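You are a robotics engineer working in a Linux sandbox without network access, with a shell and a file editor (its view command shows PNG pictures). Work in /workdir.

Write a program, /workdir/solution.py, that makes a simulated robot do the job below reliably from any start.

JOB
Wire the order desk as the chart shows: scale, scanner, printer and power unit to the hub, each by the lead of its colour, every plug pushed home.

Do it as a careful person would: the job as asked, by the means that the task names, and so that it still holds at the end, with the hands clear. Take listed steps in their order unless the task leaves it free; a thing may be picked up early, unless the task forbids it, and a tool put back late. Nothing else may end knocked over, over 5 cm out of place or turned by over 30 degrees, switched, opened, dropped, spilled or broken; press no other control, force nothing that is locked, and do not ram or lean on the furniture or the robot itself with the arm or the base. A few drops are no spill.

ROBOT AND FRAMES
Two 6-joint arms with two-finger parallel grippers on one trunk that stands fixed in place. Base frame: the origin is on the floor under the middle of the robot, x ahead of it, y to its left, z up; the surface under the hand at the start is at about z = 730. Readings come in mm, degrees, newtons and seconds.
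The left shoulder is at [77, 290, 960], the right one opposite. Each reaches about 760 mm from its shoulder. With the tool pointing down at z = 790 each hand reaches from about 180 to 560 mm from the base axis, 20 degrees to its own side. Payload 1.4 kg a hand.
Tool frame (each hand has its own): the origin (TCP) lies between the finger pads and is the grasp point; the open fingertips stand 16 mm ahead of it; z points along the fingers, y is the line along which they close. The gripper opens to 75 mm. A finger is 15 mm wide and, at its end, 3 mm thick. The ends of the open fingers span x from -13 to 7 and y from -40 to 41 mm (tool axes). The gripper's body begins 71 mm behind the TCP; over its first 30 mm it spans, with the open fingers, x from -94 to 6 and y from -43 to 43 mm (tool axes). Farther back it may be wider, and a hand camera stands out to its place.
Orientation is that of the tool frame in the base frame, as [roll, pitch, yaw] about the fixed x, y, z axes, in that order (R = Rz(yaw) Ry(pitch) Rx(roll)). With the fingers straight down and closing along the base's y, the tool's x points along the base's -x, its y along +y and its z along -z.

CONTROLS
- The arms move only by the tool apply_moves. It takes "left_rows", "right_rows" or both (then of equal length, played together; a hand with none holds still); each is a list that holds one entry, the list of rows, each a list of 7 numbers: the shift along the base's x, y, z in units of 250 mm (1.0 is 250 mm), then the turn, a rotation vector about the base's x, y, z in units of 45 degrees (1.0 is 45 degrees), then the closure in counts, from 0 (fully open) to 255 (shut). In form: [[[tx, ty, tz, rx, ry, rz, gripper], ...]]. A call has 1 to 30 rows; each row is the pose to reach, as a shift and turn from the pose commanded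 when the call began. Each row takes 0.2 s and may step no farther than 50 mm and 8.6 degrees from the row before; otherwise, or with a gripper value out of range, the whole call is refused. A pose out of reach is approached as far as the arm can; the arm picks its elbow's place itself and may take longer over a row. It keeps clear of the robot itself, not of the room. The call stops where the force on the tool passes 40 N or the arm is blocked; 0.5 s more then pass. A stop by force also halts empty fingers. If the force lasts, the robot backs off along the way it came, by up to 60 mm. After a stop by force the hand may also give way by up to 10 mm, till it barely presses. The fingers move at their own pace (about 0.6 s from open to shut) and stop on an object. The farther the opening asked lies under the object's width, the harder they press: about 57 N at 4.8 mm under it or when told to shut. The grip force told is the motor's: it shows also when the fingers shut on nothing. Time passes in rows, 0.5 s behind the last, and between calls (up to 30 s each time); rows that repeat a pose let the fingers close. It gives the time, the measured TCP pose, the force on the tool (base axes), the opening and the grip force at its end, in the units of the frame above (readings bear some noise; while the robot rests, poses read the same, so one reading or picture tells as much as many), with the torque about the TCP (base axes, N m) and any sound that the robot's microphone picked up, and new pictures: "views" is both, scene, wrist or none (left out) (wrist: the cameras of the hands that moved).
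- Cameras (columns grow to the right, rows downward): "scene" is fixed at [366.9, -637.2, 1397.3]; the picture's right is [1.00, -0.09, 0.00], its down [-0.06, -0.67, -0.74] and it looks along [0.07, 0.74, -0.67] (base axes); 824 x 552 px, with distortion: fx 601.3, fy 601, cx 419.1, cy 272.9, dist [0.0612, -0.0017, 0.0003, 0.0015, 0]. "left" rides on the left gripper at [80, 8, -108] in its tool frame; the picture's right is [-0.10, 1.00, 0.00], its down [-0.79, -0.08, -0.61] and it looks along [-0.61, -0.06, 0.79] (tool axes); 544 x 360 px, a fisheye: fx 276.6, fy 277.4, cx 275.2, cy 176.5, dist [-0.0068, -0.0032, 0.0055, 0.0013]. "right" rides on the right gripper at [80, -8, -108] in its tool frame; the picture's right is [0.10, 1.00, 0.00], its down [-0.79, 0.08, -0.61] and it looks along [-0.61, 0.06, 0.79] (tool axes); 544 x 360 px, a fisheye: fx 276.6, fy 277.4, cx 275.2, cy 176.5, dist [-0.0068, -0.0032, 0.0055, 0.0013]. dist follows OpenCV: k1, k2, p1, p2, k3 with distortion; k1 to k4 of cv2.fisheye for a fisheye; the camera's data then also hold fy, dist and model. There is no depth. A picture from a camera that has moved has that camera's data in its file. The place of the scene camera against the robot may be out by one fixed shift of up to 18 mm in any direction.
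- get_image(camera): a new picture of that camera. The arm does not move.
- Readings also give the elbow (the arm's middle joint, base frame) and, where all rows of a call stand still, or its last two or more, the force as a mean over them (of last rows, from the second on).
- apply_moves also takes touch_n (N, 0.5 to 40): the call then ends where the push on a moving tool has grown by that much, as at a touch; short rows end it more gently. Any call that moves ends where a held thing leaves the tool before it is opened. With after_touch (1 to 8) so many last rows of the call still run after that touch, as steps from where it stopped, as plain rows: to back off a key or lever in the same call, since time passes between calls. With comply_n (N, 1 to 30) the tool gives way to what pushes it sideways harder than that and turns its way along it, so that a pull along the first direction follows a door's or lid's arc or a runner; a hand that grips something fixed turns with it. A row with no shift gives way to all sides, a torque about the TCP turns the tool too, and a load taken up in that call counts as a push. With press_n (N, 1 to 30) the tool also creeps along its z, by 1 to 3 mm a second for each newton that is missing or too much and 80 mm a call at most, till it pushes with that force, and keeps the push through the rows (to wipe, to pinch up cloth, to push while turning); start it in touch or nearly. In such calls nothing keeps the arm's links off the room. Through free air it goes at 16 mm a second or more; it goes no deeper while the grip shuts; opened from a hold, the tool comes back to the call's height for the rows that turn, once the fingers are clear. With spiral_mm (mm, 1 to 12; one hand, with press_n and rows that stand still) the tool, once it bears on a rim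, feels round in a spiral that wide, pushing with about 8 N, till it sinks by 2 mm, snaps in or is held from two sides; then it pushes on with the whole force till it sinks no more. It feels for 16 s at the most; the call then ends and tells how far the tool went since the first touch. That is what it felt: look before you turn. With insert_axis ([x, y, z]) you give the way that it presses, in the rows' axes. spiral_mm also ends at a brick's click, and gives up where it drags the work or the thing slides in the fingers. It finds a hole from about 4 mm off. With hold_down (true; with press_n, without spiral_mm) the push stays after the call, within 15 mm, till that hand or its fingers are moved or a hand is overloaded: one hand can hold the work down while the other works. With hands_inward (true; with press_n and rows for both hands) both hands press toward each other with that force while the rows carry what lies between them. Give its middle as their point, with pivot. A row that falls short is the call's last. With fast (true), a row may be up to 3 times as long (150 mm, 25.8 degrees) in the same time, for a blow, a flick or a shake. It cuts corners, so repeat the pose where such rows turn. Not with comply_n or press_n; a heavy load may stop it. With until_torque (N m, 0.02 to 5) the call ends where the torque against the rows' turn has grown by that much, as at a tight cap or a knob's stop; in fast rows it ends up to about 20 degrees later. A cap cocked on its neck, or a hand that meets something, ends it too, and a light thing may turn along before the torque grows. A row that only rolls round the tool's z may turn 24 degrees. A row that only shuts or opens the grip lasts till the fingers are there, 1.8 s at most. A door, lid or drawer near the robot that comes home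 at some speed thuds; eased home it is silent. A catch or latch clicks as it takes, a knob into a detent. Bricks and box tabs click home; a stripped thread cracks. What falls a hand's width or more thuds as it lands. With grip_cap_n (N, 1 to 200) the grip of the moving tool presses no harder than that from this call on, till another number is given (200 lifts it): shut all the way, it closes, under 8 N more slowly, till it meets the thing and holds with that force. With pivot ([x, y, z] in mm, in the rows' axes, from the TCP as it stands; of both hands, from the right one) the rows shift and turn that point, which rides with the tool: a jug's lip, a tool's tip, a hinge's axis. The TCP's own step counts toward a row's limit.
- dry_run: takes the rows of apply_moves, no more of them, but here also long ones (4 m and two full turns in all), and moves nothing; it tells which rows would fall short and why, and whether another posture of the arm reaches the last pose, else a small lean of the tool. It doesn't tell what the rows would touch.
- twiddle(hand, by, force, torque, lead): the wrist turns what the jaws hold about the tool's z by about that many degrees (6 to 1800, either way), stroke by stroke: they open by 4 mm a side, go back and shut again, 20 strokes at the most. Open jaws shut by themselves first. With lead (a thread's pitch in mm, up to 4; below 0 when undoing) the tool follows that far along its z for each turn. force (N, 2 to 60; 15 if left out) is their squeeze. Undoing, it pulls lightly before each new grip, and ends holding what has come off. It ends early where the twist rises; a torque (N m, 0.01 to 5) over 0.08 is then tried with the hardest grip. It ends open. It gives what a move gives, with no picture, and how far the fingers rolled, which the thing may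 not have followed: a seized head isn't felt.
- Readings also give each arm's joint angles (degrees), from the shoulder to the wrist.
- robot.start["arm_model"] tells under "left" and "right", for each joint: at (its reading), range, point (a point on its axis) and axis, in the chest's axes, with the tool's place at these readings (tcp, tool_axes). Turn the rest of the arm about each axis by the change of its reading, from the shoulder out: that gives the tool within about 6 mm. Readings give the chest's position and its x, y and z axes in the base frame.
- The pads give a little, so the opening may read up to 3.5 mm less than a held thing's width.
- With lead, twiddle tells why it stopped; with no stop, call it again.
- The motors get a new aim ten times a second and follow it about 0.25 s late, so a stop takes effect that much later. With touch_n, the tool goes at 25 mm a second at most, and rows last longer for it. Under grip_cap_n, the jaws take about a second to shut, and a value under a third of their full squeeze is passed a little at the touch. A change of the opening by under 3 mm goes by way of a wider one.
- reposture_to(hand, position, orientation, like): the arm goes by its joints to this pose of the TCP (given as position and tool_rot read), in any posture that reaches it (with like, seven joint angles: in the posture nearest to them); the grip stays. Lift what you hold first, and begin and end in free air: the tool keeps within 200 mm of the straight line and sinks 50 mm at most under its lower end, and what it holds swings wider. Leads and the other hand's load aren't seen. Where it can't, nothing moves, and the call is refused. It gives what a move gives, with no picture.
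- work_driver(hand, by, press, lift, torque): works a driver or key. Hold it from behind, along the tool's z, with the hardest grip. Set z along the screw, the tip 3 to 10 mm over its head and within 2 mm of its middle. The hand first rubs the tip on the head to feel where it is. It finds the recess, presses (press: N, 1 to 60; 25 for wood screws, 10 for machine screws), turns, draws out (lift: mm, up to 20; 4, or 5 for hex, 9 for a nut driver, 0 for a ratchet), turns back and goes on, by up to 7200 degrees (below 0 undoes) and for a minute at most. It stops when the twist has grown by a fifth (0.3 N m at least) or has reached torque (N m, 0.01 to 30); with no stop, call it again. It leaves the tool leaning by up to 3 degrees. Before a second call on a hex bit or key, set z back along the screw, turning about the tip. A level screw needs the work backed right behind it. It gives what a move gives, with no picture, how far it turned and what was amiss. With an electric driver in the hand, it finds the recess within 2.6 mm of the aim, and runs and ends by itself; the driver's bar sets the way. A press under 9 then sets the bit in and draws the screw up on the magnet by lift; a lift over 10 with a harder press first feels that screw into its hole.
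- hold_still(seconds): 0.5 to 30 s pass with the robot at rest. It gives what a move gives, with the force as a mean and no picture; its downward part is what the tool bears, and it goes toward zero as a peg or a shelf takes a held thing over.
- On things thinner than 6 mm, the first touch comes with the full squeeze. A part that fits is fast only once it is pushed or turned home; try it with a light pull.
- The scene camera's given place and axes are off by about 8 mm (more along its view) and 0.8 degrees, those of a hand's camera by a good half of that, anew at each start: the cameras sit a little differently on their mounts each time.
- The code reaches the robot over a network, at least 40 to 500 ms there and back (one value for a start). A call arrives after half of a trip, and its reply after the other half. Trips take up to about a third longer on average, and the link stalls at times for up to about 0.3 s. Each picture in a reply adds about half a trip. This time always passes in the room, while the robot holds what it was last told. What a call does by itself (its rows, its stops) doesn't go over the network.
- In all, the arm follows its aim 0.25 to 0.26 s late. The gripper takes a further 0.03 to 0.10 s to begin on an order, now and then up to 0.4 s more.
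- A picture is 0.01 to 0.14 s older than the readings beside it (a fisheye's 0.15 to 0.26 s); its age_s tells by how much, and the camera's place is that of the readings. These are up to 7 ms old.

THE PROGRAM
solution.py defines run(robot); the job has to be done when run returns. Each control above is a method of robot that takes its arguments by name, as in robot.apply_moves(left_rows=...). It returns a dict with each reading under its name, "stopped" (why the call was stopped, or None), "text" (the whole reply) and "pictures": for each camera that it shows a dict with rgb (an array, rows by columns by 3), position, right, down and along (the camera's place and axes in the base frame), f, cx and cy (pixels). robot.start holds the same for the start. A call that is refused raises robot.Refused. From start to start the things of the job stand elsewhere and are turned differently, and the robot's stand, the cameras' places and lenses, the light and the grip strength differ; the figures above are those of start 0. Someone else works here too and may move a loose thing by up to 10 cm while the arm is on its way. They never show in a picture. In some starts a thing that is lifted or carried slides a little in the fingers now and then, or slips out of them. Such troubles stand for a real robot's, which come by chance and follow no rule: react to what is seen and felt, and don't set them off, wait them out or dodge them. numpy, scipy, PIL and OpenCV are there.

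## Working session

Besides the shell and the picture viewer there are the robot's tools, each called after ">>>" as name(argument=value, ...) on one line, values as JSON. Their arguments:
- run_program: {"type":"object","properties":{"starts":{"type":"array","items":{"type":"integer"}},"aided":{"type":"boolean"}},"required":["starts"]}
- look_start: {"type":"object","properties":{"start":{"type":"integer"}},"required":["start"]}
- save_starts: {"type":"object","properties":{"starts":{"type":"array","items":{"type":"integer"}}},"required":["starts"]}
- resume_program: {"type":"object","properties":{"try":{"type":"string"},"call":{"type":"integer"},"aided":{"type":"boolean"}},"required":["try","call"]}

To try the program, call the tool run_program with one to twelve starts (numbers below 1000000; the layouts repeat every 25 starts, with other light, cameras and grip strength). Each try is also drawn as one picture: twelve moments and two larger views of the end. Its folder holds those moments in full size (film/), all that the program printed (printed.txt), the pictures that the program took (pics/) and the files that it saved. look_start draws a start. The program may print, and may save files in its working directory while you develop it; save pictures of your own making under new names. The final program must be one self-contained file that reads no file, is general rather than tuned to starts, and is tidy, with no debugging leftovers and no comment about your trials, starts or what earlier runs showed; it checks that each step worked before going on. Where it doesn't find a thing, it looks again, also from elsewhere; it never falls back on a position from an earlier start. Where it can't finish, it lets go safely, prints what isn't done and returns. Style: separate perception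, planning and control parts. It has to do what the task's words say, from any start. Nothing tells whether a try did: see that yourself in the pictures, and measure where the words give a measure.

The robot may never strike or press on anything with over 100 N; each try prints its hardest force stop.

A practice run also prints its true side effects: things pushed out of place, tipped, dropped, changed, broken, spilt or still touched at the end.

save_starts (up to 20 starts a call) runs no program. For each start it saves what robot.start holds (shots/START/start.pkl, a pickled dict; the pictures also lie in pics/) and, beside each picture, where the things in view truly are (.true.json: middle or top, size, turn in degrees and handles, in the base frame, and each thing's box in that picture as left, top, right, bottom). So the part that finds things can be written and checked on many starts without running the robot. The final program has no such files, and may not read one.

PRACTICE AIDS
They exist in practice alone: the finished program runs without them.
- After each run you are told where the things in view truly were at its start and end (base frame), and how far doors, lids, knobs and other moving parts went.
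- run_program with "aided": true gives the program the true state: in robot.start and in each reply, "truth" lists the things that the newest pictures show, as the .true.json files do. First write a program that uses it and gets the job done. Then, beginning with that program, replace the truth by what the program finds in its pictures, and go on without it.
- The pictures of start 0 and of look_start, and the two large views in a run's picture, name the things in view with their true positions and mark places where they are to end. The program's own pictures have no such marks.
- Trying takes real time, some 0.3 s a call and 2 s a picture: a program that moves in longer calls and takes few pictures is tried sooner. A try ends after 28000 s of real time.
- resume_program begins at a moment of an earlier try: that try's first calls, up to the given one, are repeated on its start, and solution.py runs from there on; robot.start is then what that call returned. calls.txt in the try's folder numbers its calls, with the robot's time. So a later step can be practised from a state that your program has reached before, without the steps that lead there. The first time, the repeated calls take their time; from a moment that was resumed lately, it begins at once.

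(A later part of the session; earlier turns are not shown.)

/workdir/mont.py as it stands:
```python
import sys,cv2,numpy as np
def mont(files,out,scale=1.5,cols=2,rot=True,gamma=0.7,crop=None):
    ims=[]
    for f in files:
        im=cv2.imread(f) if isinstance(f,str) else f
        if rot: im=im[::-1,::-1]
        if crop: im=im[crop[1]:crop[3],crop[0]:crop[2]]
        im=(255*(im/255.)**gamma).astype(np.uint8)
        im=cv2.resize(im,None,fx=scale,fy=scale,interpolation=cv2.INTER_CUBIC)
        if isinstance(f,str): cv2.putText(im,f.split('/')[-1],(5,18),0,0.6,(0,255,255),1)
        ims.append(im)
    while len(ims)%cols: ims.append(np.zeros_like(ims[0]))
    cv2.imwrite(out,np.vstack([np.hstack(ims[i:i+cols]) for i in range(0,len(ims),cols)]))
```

>>> run_program(starts=[0,1,2,3,4,5,6,7], aided=true)

```text
start 0: the program ran to its end; ended at 29 s after 83 calls; force stops 0; side effects: none; picture: runs/012_start0/film.png
truly, at the start (base frame, mm): red lead middle [350.0, 150.0, 733.0]; red plug middle [445.0, 164.0, 736.0], turned -104.0 degrees; red plug middle [426.0, 95.0, 735.0], turned -103.0 degrees; yellow lead middle [396.0, 335.0, 732.0]; yellow plug middle [500.0, 415.0, 734.0], turned -95.0 degrees; yellow plug middle [486.0, 239.0, 735.0], turned -95.0 degrees; blue lead middle [348.0, -180.0, 732.0]; blue plug middle [433.0, -283.0, 736.0], turned -99.0 degrees; blue plug middle [462.0, -109.0, 736.0], turned -99.0 degrees; white lead middle [397.0, 35.0, 733.0]; white plug middle [477.0, -14.0, 736.0], turned -99.0 degrees; white plug middle [489.0, 56.0, 736.0], turned -100.0 degrees; slip printer middle [635.0, -228.0, 794.0], turned -97.0 degrees
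truly, at the end (base frame, mm): red lead middle [350.0, 150.0, 733.0]; red plug middle [445.0, 164.0, 736.0], turned -104.0 degrees; red plug middle [426.0, 95.0, 735.0], turned -103.0 degrees; yellow lead middle [396.0, 335.0, 732.0]; yellow plug middle [500.0, 415.0, 734.0], turned -95.0 degrees; yellow plug middle [486.0, 239.0, 735.0], turned -95.0 degrees; blue lead middle [348.0, -180.0, 732.0]; blue plug middle [433.0, -283.0, 736.0], turned -99.0 degrees; blue plug middle [462.0, -109.0, 736.0], turned -99.0 degrees; white lead middle [397.0, 35.0, 733.0]; white plug middle [477.0, -14.0, 736.0], turned -99.0 degrees; white plug middle [489.0, 56.0, 736.0], turned -100.0 degrees; postal scale middle [660.0, 344.0, 767.0], turned -76.0 degrees; slip printer middle [635.0, -228.0, 794.0], turned -97.0 degrees

start 1: the program ran to its end; ended at 18 s after 83 calls; force stops 0; side effects: none; picture: runs/012_start1/film.png
truly, at the start (base frame, mm): red lead middle [307.0, -57.0, 736.0]; red plug middle [405.0, -50.0, 736.0], turned -109.0 degrees; red plug middle [374.0, -120.0, 735.0], turned -107.0 degrees; yellow lead middle [244.0, 230.0, 732.0]; yellow plug middle [342.0, 317.0, 734.0], turned -91.0 degrees; yellow plug middle [341.0, 141.0, 735.0], turned -91.0 degrees; blue lead middle [266.0, -309.0, 732.0]; blue plug middle [378.0, -381.0, 736.0], turned -82.0 degrees; blue plug middle [352.0, -207.0, 736.0], turned -82.0 degrees; white lead middle [310.0, -58.0, 733.0]; white plug middle [407.0, -84.0, 736.0], turned -87.0 degrees; white plug middle [384.0, -12.0, 736.0], turned -83.0 degrees; slip printer middle [563.0, -307.0, 794.0], turned -84.0 degrees; postal scale middle [576.0, 231.0, 768.0], turned -91.0 degrees
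truly, at the end (base frame, mm): red lead middle [307.0, -57.0, 736.0]; red plug middle [405.0, -50.0, 736.0], turned -109.0 degrees; red plug middle [374.0, -120.0, 735.0], turned -107.0 degrees; yellow lead middle [244.0, 230.0, 732.0]; yellow plug middle [342.0, 317.0, 734.0], turned -91.0 degrees; yellow plug middle [341.0, 141.0, 735.0], turned -91.0 degrees; blue lead middle [266.0, -309.0, 732.0]; blue plug middle [378.0, -381.0, 736.0], turned -82.0 degrees; blue plug middle [352.0, -207.0, 736.0], turned -82.0 degrees; white lead middle [310.0, -58.0, 733.0]; white plug middle [407.0, -84.0, 736.0], turned -87.0 degrees; white plug middle [384.0, -12.0, 736.0], turned -83.0 degrees; slip printer middle [563.0, -307.0, 794.0], turned -84.0 degrees; postal scale middle [576.0, 231.0, 768.0], turned -91.0 degrees; wiring chart middle [761.0, -50.0, 868.0], turned -90.0 degrees

start 2: the program ran to its end; ended at 15 s after 83 calls; force stops 0; side effects: none; picture: runs/012_start2/film.png
truly, at the start (base frame, mm): red lead middle [310.0, -3.0, 733.0]; red plug middle [404.0, -24.0, 736.0], turned -125.0 degrees; red plug middle [361.0, -82.0, 735.0], turned -125.0 degrees; yellow lead middle [275.0, 203.0, 732.0]; yellow plug middle [396.0, 254.0, 734.0], turned -109.0 degrees; yellow plug middle [338.0, 87.0, 735.0], turned -109.0 degrees; blue lead middle [253.0, -359.0, 732.0]; blue plug middle [363.0, -434.0, 736.0], turned -83.0 degrees; blue plug middle [341.0, -259.0, 736.0], turned -83.0 degrees; white lead middle [285.0, -198.0, 733.0]; white plug middle [377.0, -216.0, 736.0], turned -78.0 degrees; white plug middle [363.0, -146.0, 736.0], turned -78.0 degrees; slip printer middle [545.0, -360.0, 794.0], turned -91.0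 degrees; postal scale middle [591.0, 190.0, 768.0], turned -89.0 degrees
truly, at the end (base frame, mm): red lead middle [310.0, -3.0, 733.0]; red plug middle [404.0, -24.0, 736.0], turned -125.0 degrees; red plug middle [361.0, -82.0, 735.0], turned -125.0 degrees; yellow lead middle [275.0, 203.0, 732.0]; yellow plug middle [396.0, 254.0, 734.0], turned -109.0 degrees; yellow plug middle [338.0, 87.0, 735.0], turned -109.0 degrees; blue lead middle [253.0, -359.0, 732.0]; blue plug middle [363.0, -434.0, 736.0], turned -83.0 degrees; blue plug middle [341.0, -259.0, 736.0], turned -83.0 degrees; white lead middle [285.0, -198.0, 733.0]; white plug middle [377.0, -216.0, 736.0], turned -78.0 degrees; white plug middle [363.0, -146.0, 736.0], turned -78.0 degrees; postal scale middle [591.0, 190.0, 768.0], turned -89.0 degrees; slip printer middle [545.0, -360.0, 794.0], turned -91.0 degrees

start 3: the program ran to its end; ended at 19 s after 83 calls; force stops 0; side effects: none; picture: runs/012_start3/film.png
truly, at the start (base frame, mm): red lead middle [408.0, 231.0, 734.0]; red plug middle [461.0, 312.0, 736.0], turned -54.0 degrees; red plug middle [501.0, 244.0, 735.0], turned -59.0 degrees; yellow lead middle [407.0, 350.0, 732.0]; yellow plug middle [457.0, 470.0, 734.0], turned -65.0 degrees; yellow plug middle [534.0, 312.0, 735.0], turned -64.0 degrees; blue lead middle [344.0, -190.0, 732.0]; blue plug middle [450.0, -272.0, 736.0], turned -87.0 degrees; blue plug middle [439.0, -96.0, 736.0], turned -87.0 degrees; white lead middle [390.0, -19.0, 733.0]; white plug middle [473.0, -63.0, 736.0], turned -95.0 degrees; white plug middle [480.0, 9.0, 736.0], turned -95.0 degrees; postal scale middle [675.0, 377.0, 768.0], turned -87.0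 degrees
truly, at the end (base frame, mm): red lead middle [408.0, 231.0, 734.0]; red plug middle [461.0, 312.0, 736.0], turned -54.0 degrees; red plug middle [501.0, 244.0, 735.0], turned -59.0 degrees; yellow lead middle [407.0, 350.0, 732.0]; yellow plug middle [457.0, 470.0, 734.0], turned -65.0 degrees; yellow plug middle [534.0, 312.0, 735.0], turned -64.0 degrees; blue lead middle [344.0, -190.0, 732.0]; blue plug middle [450.0, -272.0, 736.0], turned -87.0 degrees; blue plug middle [439.0, -96.0, 736.0], turned -87.0 degrees; white lead middle [390.0, -19.0, 733.0]; white plug middle [473.0, -63.0, 736.0], turned -95.0 degrees; white plug middle [480.0, 9.0, 736.0], turned -95.0 degrees; slip printer middle [654.0, -187.0, 794.0], turned -105.0 degrees; postal scale middle [675.0, 377.0, 768.0], turned -87.0 degrees

start 4: the program ran to its end; ended at 24 s after 83 calls; force stops 0; side effects: none; picture: runs/012_start4/film.png
truly, at the start (base frame, mm): red lead middle [337.0, 201.0, 733.0]; red plug middle [432.0, 208.0, 736.0], turned -108.0 degrees; red plug middle [408.0, 140.0, 735.0], turned -108.0 degrees; yellow lead middle [350.0, 362.0, 732.0]; yellow plug middle [442.0, 455.0, 734.0], turned -87.0 degrees; yellow plug middle [452.0, 279.0, 735.0], turned -87.0 degrees; blue lead middle [262.0, -57.0, 732.0]; blue plug middle [366.0, -140.0, 736.0], turned -87.0 degrees; blue plug middle [358.0, 36.0, 736.0], turned -87.0 degrees; white lead middle [401.0, -8.0, 733.0]; white plug middle [492.0, -30.0, 736.0], turned -82.0 degrees; white plug middle [482.0, 41.0, 736.0], turned -82.0 degrees; postal scale middle [622.0, 407.0, 768.0], turned -61.0 degrees; slip printer middle [657.0, -185.0, 794.0], turned -106.0 degrees
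truly, at the end (base frame, mm): red lead middle [337.0, 201.0, 733.0]; red plug middle [432.0, 208.0, 736.0], turned -108.0 degrees; red plug middle [408.0, 140.0, 735.0], turned -108.0 degrees; yellow lead middle [350.0, 362.0, 732.0]; yellow plug middle [442.0, 455.0, 734.0], turned -87.0 degrees; yellow plug middle [452.0, 279.0, 735.0], turned -87.0 degrees; blue lead middle [262.0, -57.0, 732.0]; blue plug middle [366.0, -140.0, 736.0], turned -87.0 degrees; blue plug middle [358.0, 36.0, 736.0], turned -87.0 degrees; white lead middle [401.0, -8.0, 733.0]; white plug middle [492.0, -30.0, 736.0], turned -82.0 degrees; white plug middle [482.0, 41.0, 736.0], turned -82.0 degrees; postal scale middle [622.0, 407.0, 768.0], turned -61.0 degrees; slip printer middle [657.0, -185.0, 794.0], turned -106.0 degrees

start 5: the program ran to its end; ended at 20 s after 83 calls; force stops 0; side effects: none; picture: runs/012_start5/film.png
truly, at the start (base frame, mm): red lead middle [329.0, 176.0, 733.0]; red plug middle [412.0, 224.0, 736.0], turned -82.0 degrees; red plug middle [420.0, 152.0, 735.0], turned -82.0 degrees; yellow lead middle [327.0, 325.0, 732.0]; yellow plug middle [394.0, 438.0, 734.0], turned -73.0 degrees; yellow plug middle [447.0, 271.0, 735.0], turned -73.0 degrees; blue lead middle [322.0, -173.0, 732.0]; blue plug middle [448.0, -218.0, 736.0], turned -68.0 degrees; blue plug middle [384.0, -59.0, 736.0], turned -73.0 degrees; white lead middle [402.0, 3.0, 733.0]; white plug middle [481.0, -49.0, 736.0], turned -102.0 degrees; white plug middle [494.0, 22.0, 736.0], turned -100.0 degrees; slip printer middle [631.0, -186.0, 794.0], turned -107.0 degrees; postal scale middle [671.0, 379.0, 768.0], turned -87.0 degrees
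truly, at the end (base frame, mm): red lead middle [329.0, 176.0, 733.0]; red plug middle [412.0, 224.0, 736.0], turned -82.0 degrees; red plug middle [420.0, 152.0, 735.0], turned -82.0 degrees; yellow lead middle [327.0, 325.0, 732.0]; yellow plug middle [394.0, 438.0, 734.0], turned -73.0 degrees; yellow plug middle [447.0, 271.0, 735.0], turned -73.0 degrees; blue lead middle [322.0, -173.0, 732.0]; blue plug middle [448.0, -218.0, 736.0], turned -68.0 degrees; blue plug middle [384.0, -59.0, 736.0], turned -73.0 degrees; white lead middle [402.0, 3.0, 733.0]; white plug middle [481.0, -49.0, 736.0], turned -102.0 degrees; white plug middle [494.0, 22.0, 736.0], turned -100.0 degrees; slip printer middle [631.0, -186.0, 794.0], turned -107.0 degrees; postal scale middle [671.0, 379.0, 768.0], turned -87.0 degrees

start 6: the program ran to its end; ended at 12 s after 83 calls; force stops 0; side effects: none; picture: runs/012_start6/film.png
truly, at the start (base frame, mm): red lead middle [300.0, -64.0, 733.0]; red plug middle [381.0, -14.0, 736.0], turned -80.0 degrees; red plug middle [391.0, -85.0, 735.0], turned -80.0 degrees; yellow lead middle [309.0, 114.0, 732.0]; yellow plug middle [383.0, 223.0, 734.0], turned -77.0 degrees; yellow plug middle [425.0, 52.0, 735.0], turned -76.0 degrees; blue lead middle [265.0, -302.0, 732.0]; blue plug middle [333.0, -416.0, 736.0], turned -108.0 degrees; blue plug middle [388.0, -249.0, 736.0], turned -108.0 degrees; white lead middle [270.0, -165.0, 733.0]; white plug middle [357.0, -202.0, 736.0], turned -90.0 degrees; white plug middle [357.0, -130.0, 736.0], turned -90.0 degrees; slip printer middle [567.0, -372.0, 794.0], turned -98.0 degrees; postal scale middle [558.0, 176.0, 768.0], turned -90.0 degrees
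truly, at the end (base frame, mm): red lead middle [300.0, -64.0, 733.0]; red plug middle [381.0, -14.0, 736.0], turned -80.0 degrees; red plug middle [391.0, -85.0, 735.0], turned -80.0 degrees; yellow lead middle [309.0, 114.0, 732.0]; yellow plug middle [383.0, 223.0, 734.0], turned -77.0 degrees; yellow plug middle [425.0, 52.0, 735.0], turned -76.0 degrees; blue lead middle [265.0, -302.0, 732.0]; blue plug middle [333.0, -416.0, 736.0], turned -108.0 degrees; blue plug middle [388.0, -249.0, 736.0], turned -108.0 degrees; white lead middle [270.0, -165.0, 733.0]; white plug middle [357.0, -202.0, 736.0], turned -90.0 degrees; white plug middle [357.0, -130.0, 736.0], turned -90.0 degrees; postal scale middle [558.0, 176.0, 768.0], turned -90.0 degrees; slip printer middle [567.0, -372.0, 794.0], turned -98.0 degrees

start 7: the program ran to its end; ended at 8 s after 83 calls; force stops 0; side effects: none; picture: runs/012_start7/film.png
truly, at the start (base frame, mm): red lead middle [325.0, 70.0, 733.0]; red plug middle [406.0, 119.0, 736.0], turned -81.0 degrees; red plug middle [416.0, 48.0, 735.0], turned -81.0 degrees; yellow lead middle [214.0, 81.0, 732.0]; yellow plug middle [288.0, 189.0, 734.0], turned -77.0 degrees; yellow plug middle [330.0, 18.0, 735.0], turned -77.0 degrees; blue lead middle [305.0, -373.0, 732.0]; blue plug middle [424.0, -433.0, 736.0], turned -75.0 degrees; blue plug middle [380.0, -263.0, 736.0], turned -75.0 degrees; white lead middle [332.0, -44.0, 733.0]; white plug middle [414.0, -89.0, 736.0], turned -96.0 degrees; white plug middle [422.0, -18.0, 736.0], turned -96.0 degrees; slip printer middle [568.0, -311.0, 794.0], turned -92.0 degrees; postal scale middle [563.0, 253.0, 768.0], turned -78.0 degrees
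truly, at the end (base frame, mm): red lead middle [325.0, 70.0, 733.0]; red plug middle [406.0, 119.0, 736.0], turned -81.0 degrees; red plug middle [416.0, 48.0, 735.0], turned -81.0 degrees; yellow lead middle [214.0, 81.0, 732.0]; yellow plug middle [288.0, 189.0, 734.0], turned -77.0 degrees; yellow plug middle [330.0, 18.0, 735.0], turned -77.0 degrees; blue lead middle [305.0, -373.0, 732.0]; blue plug middle [424.0, -433.0, 736.0], turned -75.0 degrees; blue plug middle [380.0, -263.0, 736.0], turned -75.0 degrees; white lead middle [332.0, -44.0, 733.0]; white plug middle [414.0, -89.0, 736.0], turned -96.0 degrees; white plug middle [422.0, -18.0, 736.0], turned -96.0 degrees; slip printer middle [568.0, -311.0, 794.0], turned -92.0 degrees; postal scale middle [563.0, 253.0, 768.0], turned -78.0 degrees
```

```bash
cd /workdir; python - <<'E'
import pickle,re
R=pickle.load(open('runs/012_start4/R.pkl','rb'))
for k in [(10,0),(330,40),(170,-60)]: print(k,R[k][:900])
E
```

```text
(10, 0) left hand would fall short: row 13, 14, 15, 16 (row 13: the arm would meet the robot's body; short by 16.0 mm and 0.0 degrees; no clear posture reaches the last pose from here)
(330, 40) left hand would fall short: row 14, 15, 16 (row 14: the arm would meet the robot's body; short by 12.0 mm and 0.0 degrees; no clear posture reaches the last pose from here; it does with the tool turned by [17.0, 14.0, 20.0] degrees about the base axes)
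(170, -60) every row is in reach
```

```bash
cd /workdir; python - <<'E'
import pickle,re
for t,tilt in enumerate((20,34,42,50)):
    Rs=[pickle.load(open(f'runs/012_start{2*t+s}/R.pkl','rb')) for s in(0,1)]
    print('tilt',tilt,' yaw -80..80 (left | right mirrored), x range in cm')
    for y in range(-150,500,80):
        line='%4d '%y
        for R in Rs:
            for yaw in range(-80,81,20):
                tx=R[y,yaw];m=re.search(r'short: row ([\d, ]+)',tx)
                bad=set(map(int,m.group(1).replace(' ','').strip(',').split(','))) if m else set()
                ok=[52-2*(r-2) for r in range(2,17) if r not in bad]
                line+=('%2d-%2d '%(min(ok),max(ok)) if ok else '  .   ')
            line+='| '
        print(line)
E
```

```text
tilt 20  yaw -80..80 (left | right mirrored), x range in cm
-150 24-40 24-42 28-42 30-40 32-38 30-36 28-34   .     .   | 24-40 24-42 28-42 30-40 30-40 30-36 28-32   .     .   | 
 -70 24-48 24-50 28-50 30-50 32-48 30-46 28-44 32-42   .   | 24-48 24-50 28-50 30-50 30-48 30-46 28-44 32-42   .   | 
  10 24-52 24-52 28-52 30-52 30-52 30-52 28-52 28-50 48-48 | 24-52 24-52 28-52 30-52 30-52 30-52 28-52 28-50 48-48 | 
  90 24-52 24-52 28-52 30-52 32-52 30-52 28-52 26-52 36-52 | 24-52 24-52 28-52 30-52 30-52 30-52 28-52 26-52 36-52 | 
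 170 24-52 24-52 28-52 30-52 32-52 30-52 28-52 26-52 26-52 | 24-52 24-52 28-52 30-52 30-52 30-52 28-52 26-52 26-52 | 
 250 24-52 24-52 28-52 30-52 32-52 30-52 28-52 26-52 24-52 | 24-52 24-52 28-52 30-52 30-52 30-52 28-52 26-52 24-52 | 
 330 24-52 24-52 28-52 30-52 30-52 30-52 28-52 26-52 24-52 | 24-52 24-52 28-52 30-52 30-52 30-52 28-52 26-52 24-52 | 
 410 24-52 24-52 24-52 24-52 32-52 30-52 28-52 26-52 24-52 | 24-52 24-52 24-52 24-52 30-52 30-52 28-52 26-52 24-52 | 
 490 34-52 24-52 24-52 24-52 24-52 24-52 28-52 26-52 24-52 | 34-52 24-52 24-52 24-52 24-52 24-52 28-52 26-52 24-52 | 
tilt 34  yaw -80..80 (left | right mirrored), x range in cm
-150 24-48 24-50 28-50 32-48 32-46 32-38   .     .     .   | 24-48 24-50 28-50 32-48 32-44 32-40   .     .     .   | 
 -70 24-52 24-52 28-52 32-52 32-52 32-50 30-44   .     .   | 24-52 24-52 28-52 32-52 32-52 32-50 30-44   .     .   | 
  10 24-52 24-52 28-52 32-52 32-52 32-52 30-52 34-48   .   | 24-52 24-52 28-52 32-52 32-52 32-52 30-52 34-48   .   | 
  90 24-52 24-52 28-52 32-52 32-52 32-52 30-52 28-52 46-50 | 24-52 24-52 28-52 32-52 32-52 32-52 30-52 28-52 46-50 | 
 170 24-52 24-52 28-52 32-52 32-52 32-52 30-52 26-52 36-52 | 24-52 24-52 28-52 32-52 32-52 32-52 30-52 26-52 34-52 | 
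 250 24-52 24-52 28-52 32-52 32-52 32-52 30-52 26-52 24-52 | 24-52 24-52 28-52 32-52 32-52 32-52 30-52 26-52 24-52 | 
 330 24-52 24-52 28-52 32-52 32-52 32-52 30-52 26-52 24-52 | 24-52 24-52 28-52 32-52 32-52 32-52 30-52 26-52 24-52 | 
 410 32-52 24-52 24-52 24-52 32-52 32-52 30-52 26-52 24-52 | 32-52 24-52 24-52 24-52 32-52 32-52 30-52 26-52 24-52 | 
 490 44-52 26-52 24-52 24-52 24-52 24-52 30-52 26-52 24-52 | 44-52 26-52 24-52 24-52 24-52 24-52 30-52 26-52 24-52 | 
tilt 42  yaw -80..80 (left | right mirrored), x range in cm
-150 24-52 24-52 28-52 30-52 32-48 32-40   .     .     .   | 24-50 24-52 28-52 32-52 32-48 32-40   .     .     .   | 
 -70 24-52 24-52 28-52 30-52 32-52 32-52 30-44   .     .   | 24-52 24-52 28-52 32-52 32-52 32-52 30-44   .     .   | 
  10 24-52 24-52 28-52 30-52 32-52 32-52 30-52 38-48   .   | 24-52 24-52 28-52 32-52 32-52 32-52 30-52 38-48   .   | 
  90 24-52 24-52 28-52 30-52 32-52 32-52 30-52 32-52   .   | 24-52 24-52 28-52 32-52 32-52 32-52 30-52 32-52   .   | 
 170 24-52 24-52 28-52 30-52 32-52 32-52 30-52 26-52 40-52 | 24-52 24-52 28-52 32-52 32-52 32-52 30-52 26-52 40-52 | 
 250 24-52 24-52 28-52 30-52 32-52 32-52 30-52 26-52 28-52 | 24-52 24-52 28-52 32-52 32-52 32-52 30-52 26-52 28-52 | 
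 330 26-52 24-52 28-52 30-52 32-52 32-52 30-52 26-52 24-52 | 24-52 24-52 28-52 32-52 32-52 32-52 30-52 26-52 24-52 | 
 410 38-52 24-52 24-52 24-52 32-52 32-52 30-52 26-52 24-52 | 38-52 24-52 24-52 24-52 32-52 32-52 30-52 26-52 24-52 | 
 490 50-50 30-52 24-52 24-52 24-52 24-52 30-52 26-52 24-52 | 50-50 30-52 24-52 24-52 24-52 24-52 30-52 26-52 24-52 | 
tilt 50  yaw -80..80 (left | right mirrored), x range in cm
-150 24-52 24-52 26-52 28-52 30-52 30-40   .     .     .   | 24-52 24-52 26-52 28-52 30-52 30-42   .     .     .   | 
 -70 24-52 24-52 26-52 28-52 30-52 30-52 30-44   .     .   | 24-52 24-52 26-52 28-52 30-52 30-52 30-44   .     .   | 
  10 24-52 24-52 26-52 28-52 30-52 30-52 28-52 44-46   .   | 24-52 24-52 26-52 28-52 30-52 30-52 28-52 44-46   .   | 
  90 24-52 24-52 26-52 28-52 30-52 30-52 28-52 36-52   .   | 24-52 24-52 26-52 28-52 30-52 30-52 28-52 36-52   .   | 
 170 24-52 26-52 28-52 28-52 30-52 30-52 28-52 30-52 48-50 | 24-52 26-52 28-52 28-52 30-52 30-52 28-52 30-52 48-50 | 
 250 24-52 24-52 30-52 32-52 32-52 30-52 28-52 26-52 34-52 | 24-52 24-52 28-52 32-52 32-52 30-52 28-52 24-52 34-52 | 
 330 30-52 24-52 26-52 30-52 32-52 32-52 28-52 26-52 24-52 | 30-52 24-52 26-52 30-52 32-52 32-52 28-52 24-52 24-52 | 
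 410 44-52 28-52 24-52 28-52 30-52 30-52 28-52 26-52 24-52 | 44-52 28-52 24-52 26-52 30-52 30-52 28-52 26-52 24-52 | 
 490   .   36-52 24-52 24-52 24-52 24-52 28-52 24-52 24-52 |   .   36-52 24-52 24-52 24-52 24-52 28-52 24-52 24-52 | 
```

```bash
cd /workdir; python -c "
from mont import *
fs=[f'runs/011_start{s}/pics/{n}' for s in (1,3,4,10,17,23) for n in ('004_left.png','012_right.png')]
mont(fs,'v/b.png',1.0,3,gamma=0.85)
"
```

```text
[ WARN:0@0.029] global loadsave.cpp:275 findDecoder imread_('runs/011_start1/pics/012_right.png'): can't open/read file: check file path/integrity
Traceback (most recent call last):
  File "<string>", line 4, in <module>
    mont(fs,'v/b.png',1.0,3,gamma=0.85)
    ~~~~^^^^^^^^^^^^^^^^^^^^^^^^^^^^^^^
  File "/workdir/mont.py", line 6, in mont
    if rot: im=im[::-1,::-1]
               ~~^^^^^^^^^^^
TypeError: 'NoneType' object is not subscriptable
```

View /workdir/v/b.png

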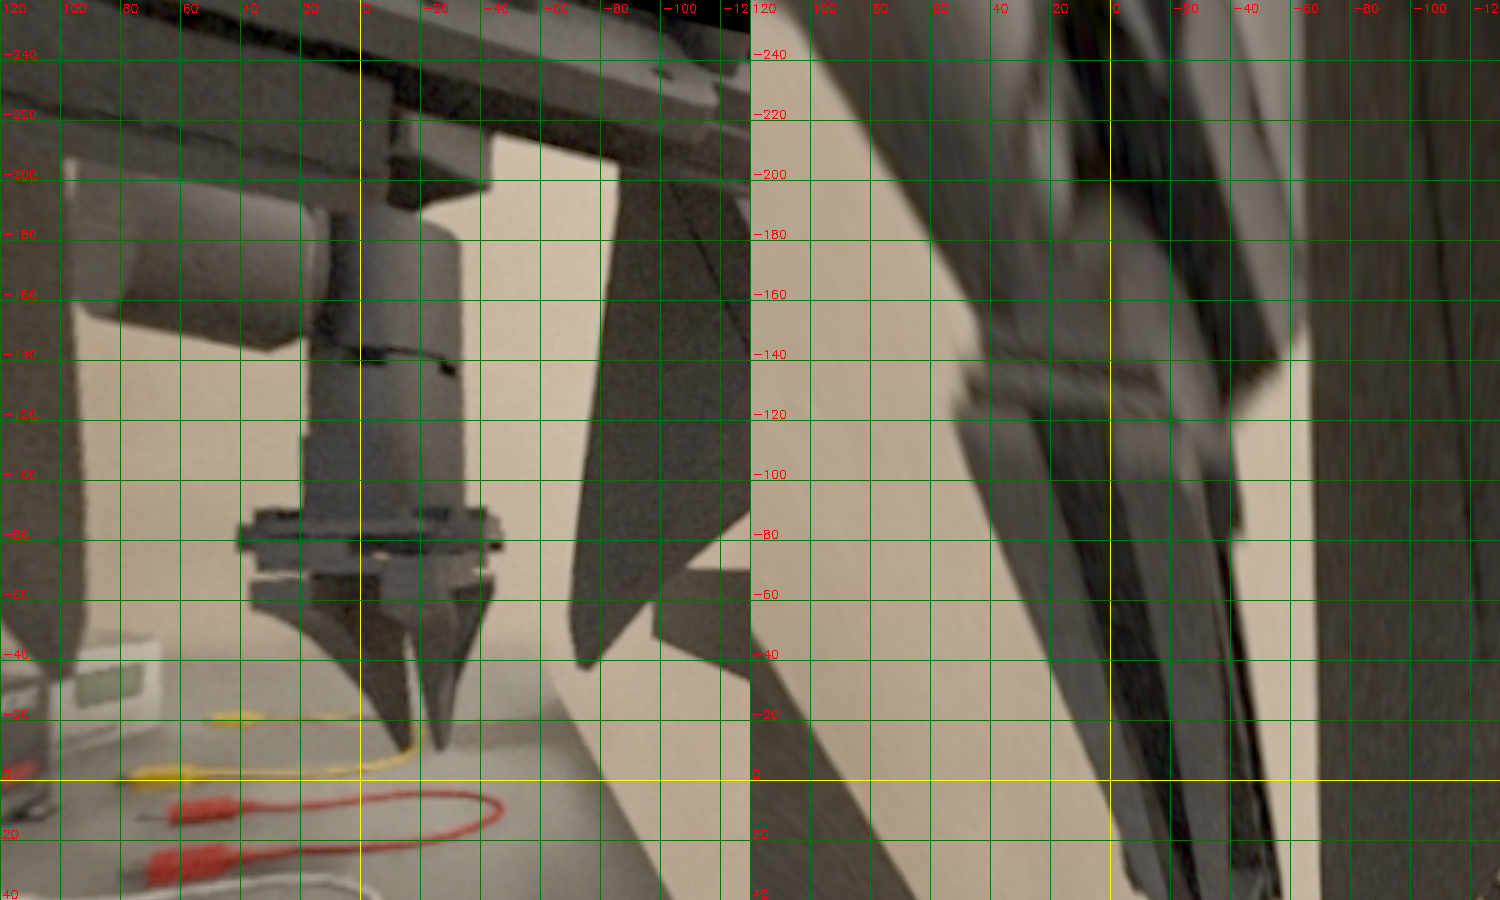

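```bash
cd /workdir; python -c "
from mont import *
import glob
fs=[sorted(glob.glob(f'runs/011_start{s}/pics/*_{n}.png'))[2] for s in (1,3,4,10,17,23) for n in ('left','right')]
mont(fs,'v/b.png',1.0,3,gamma=0.85)
"
```

```text
(no output)
```

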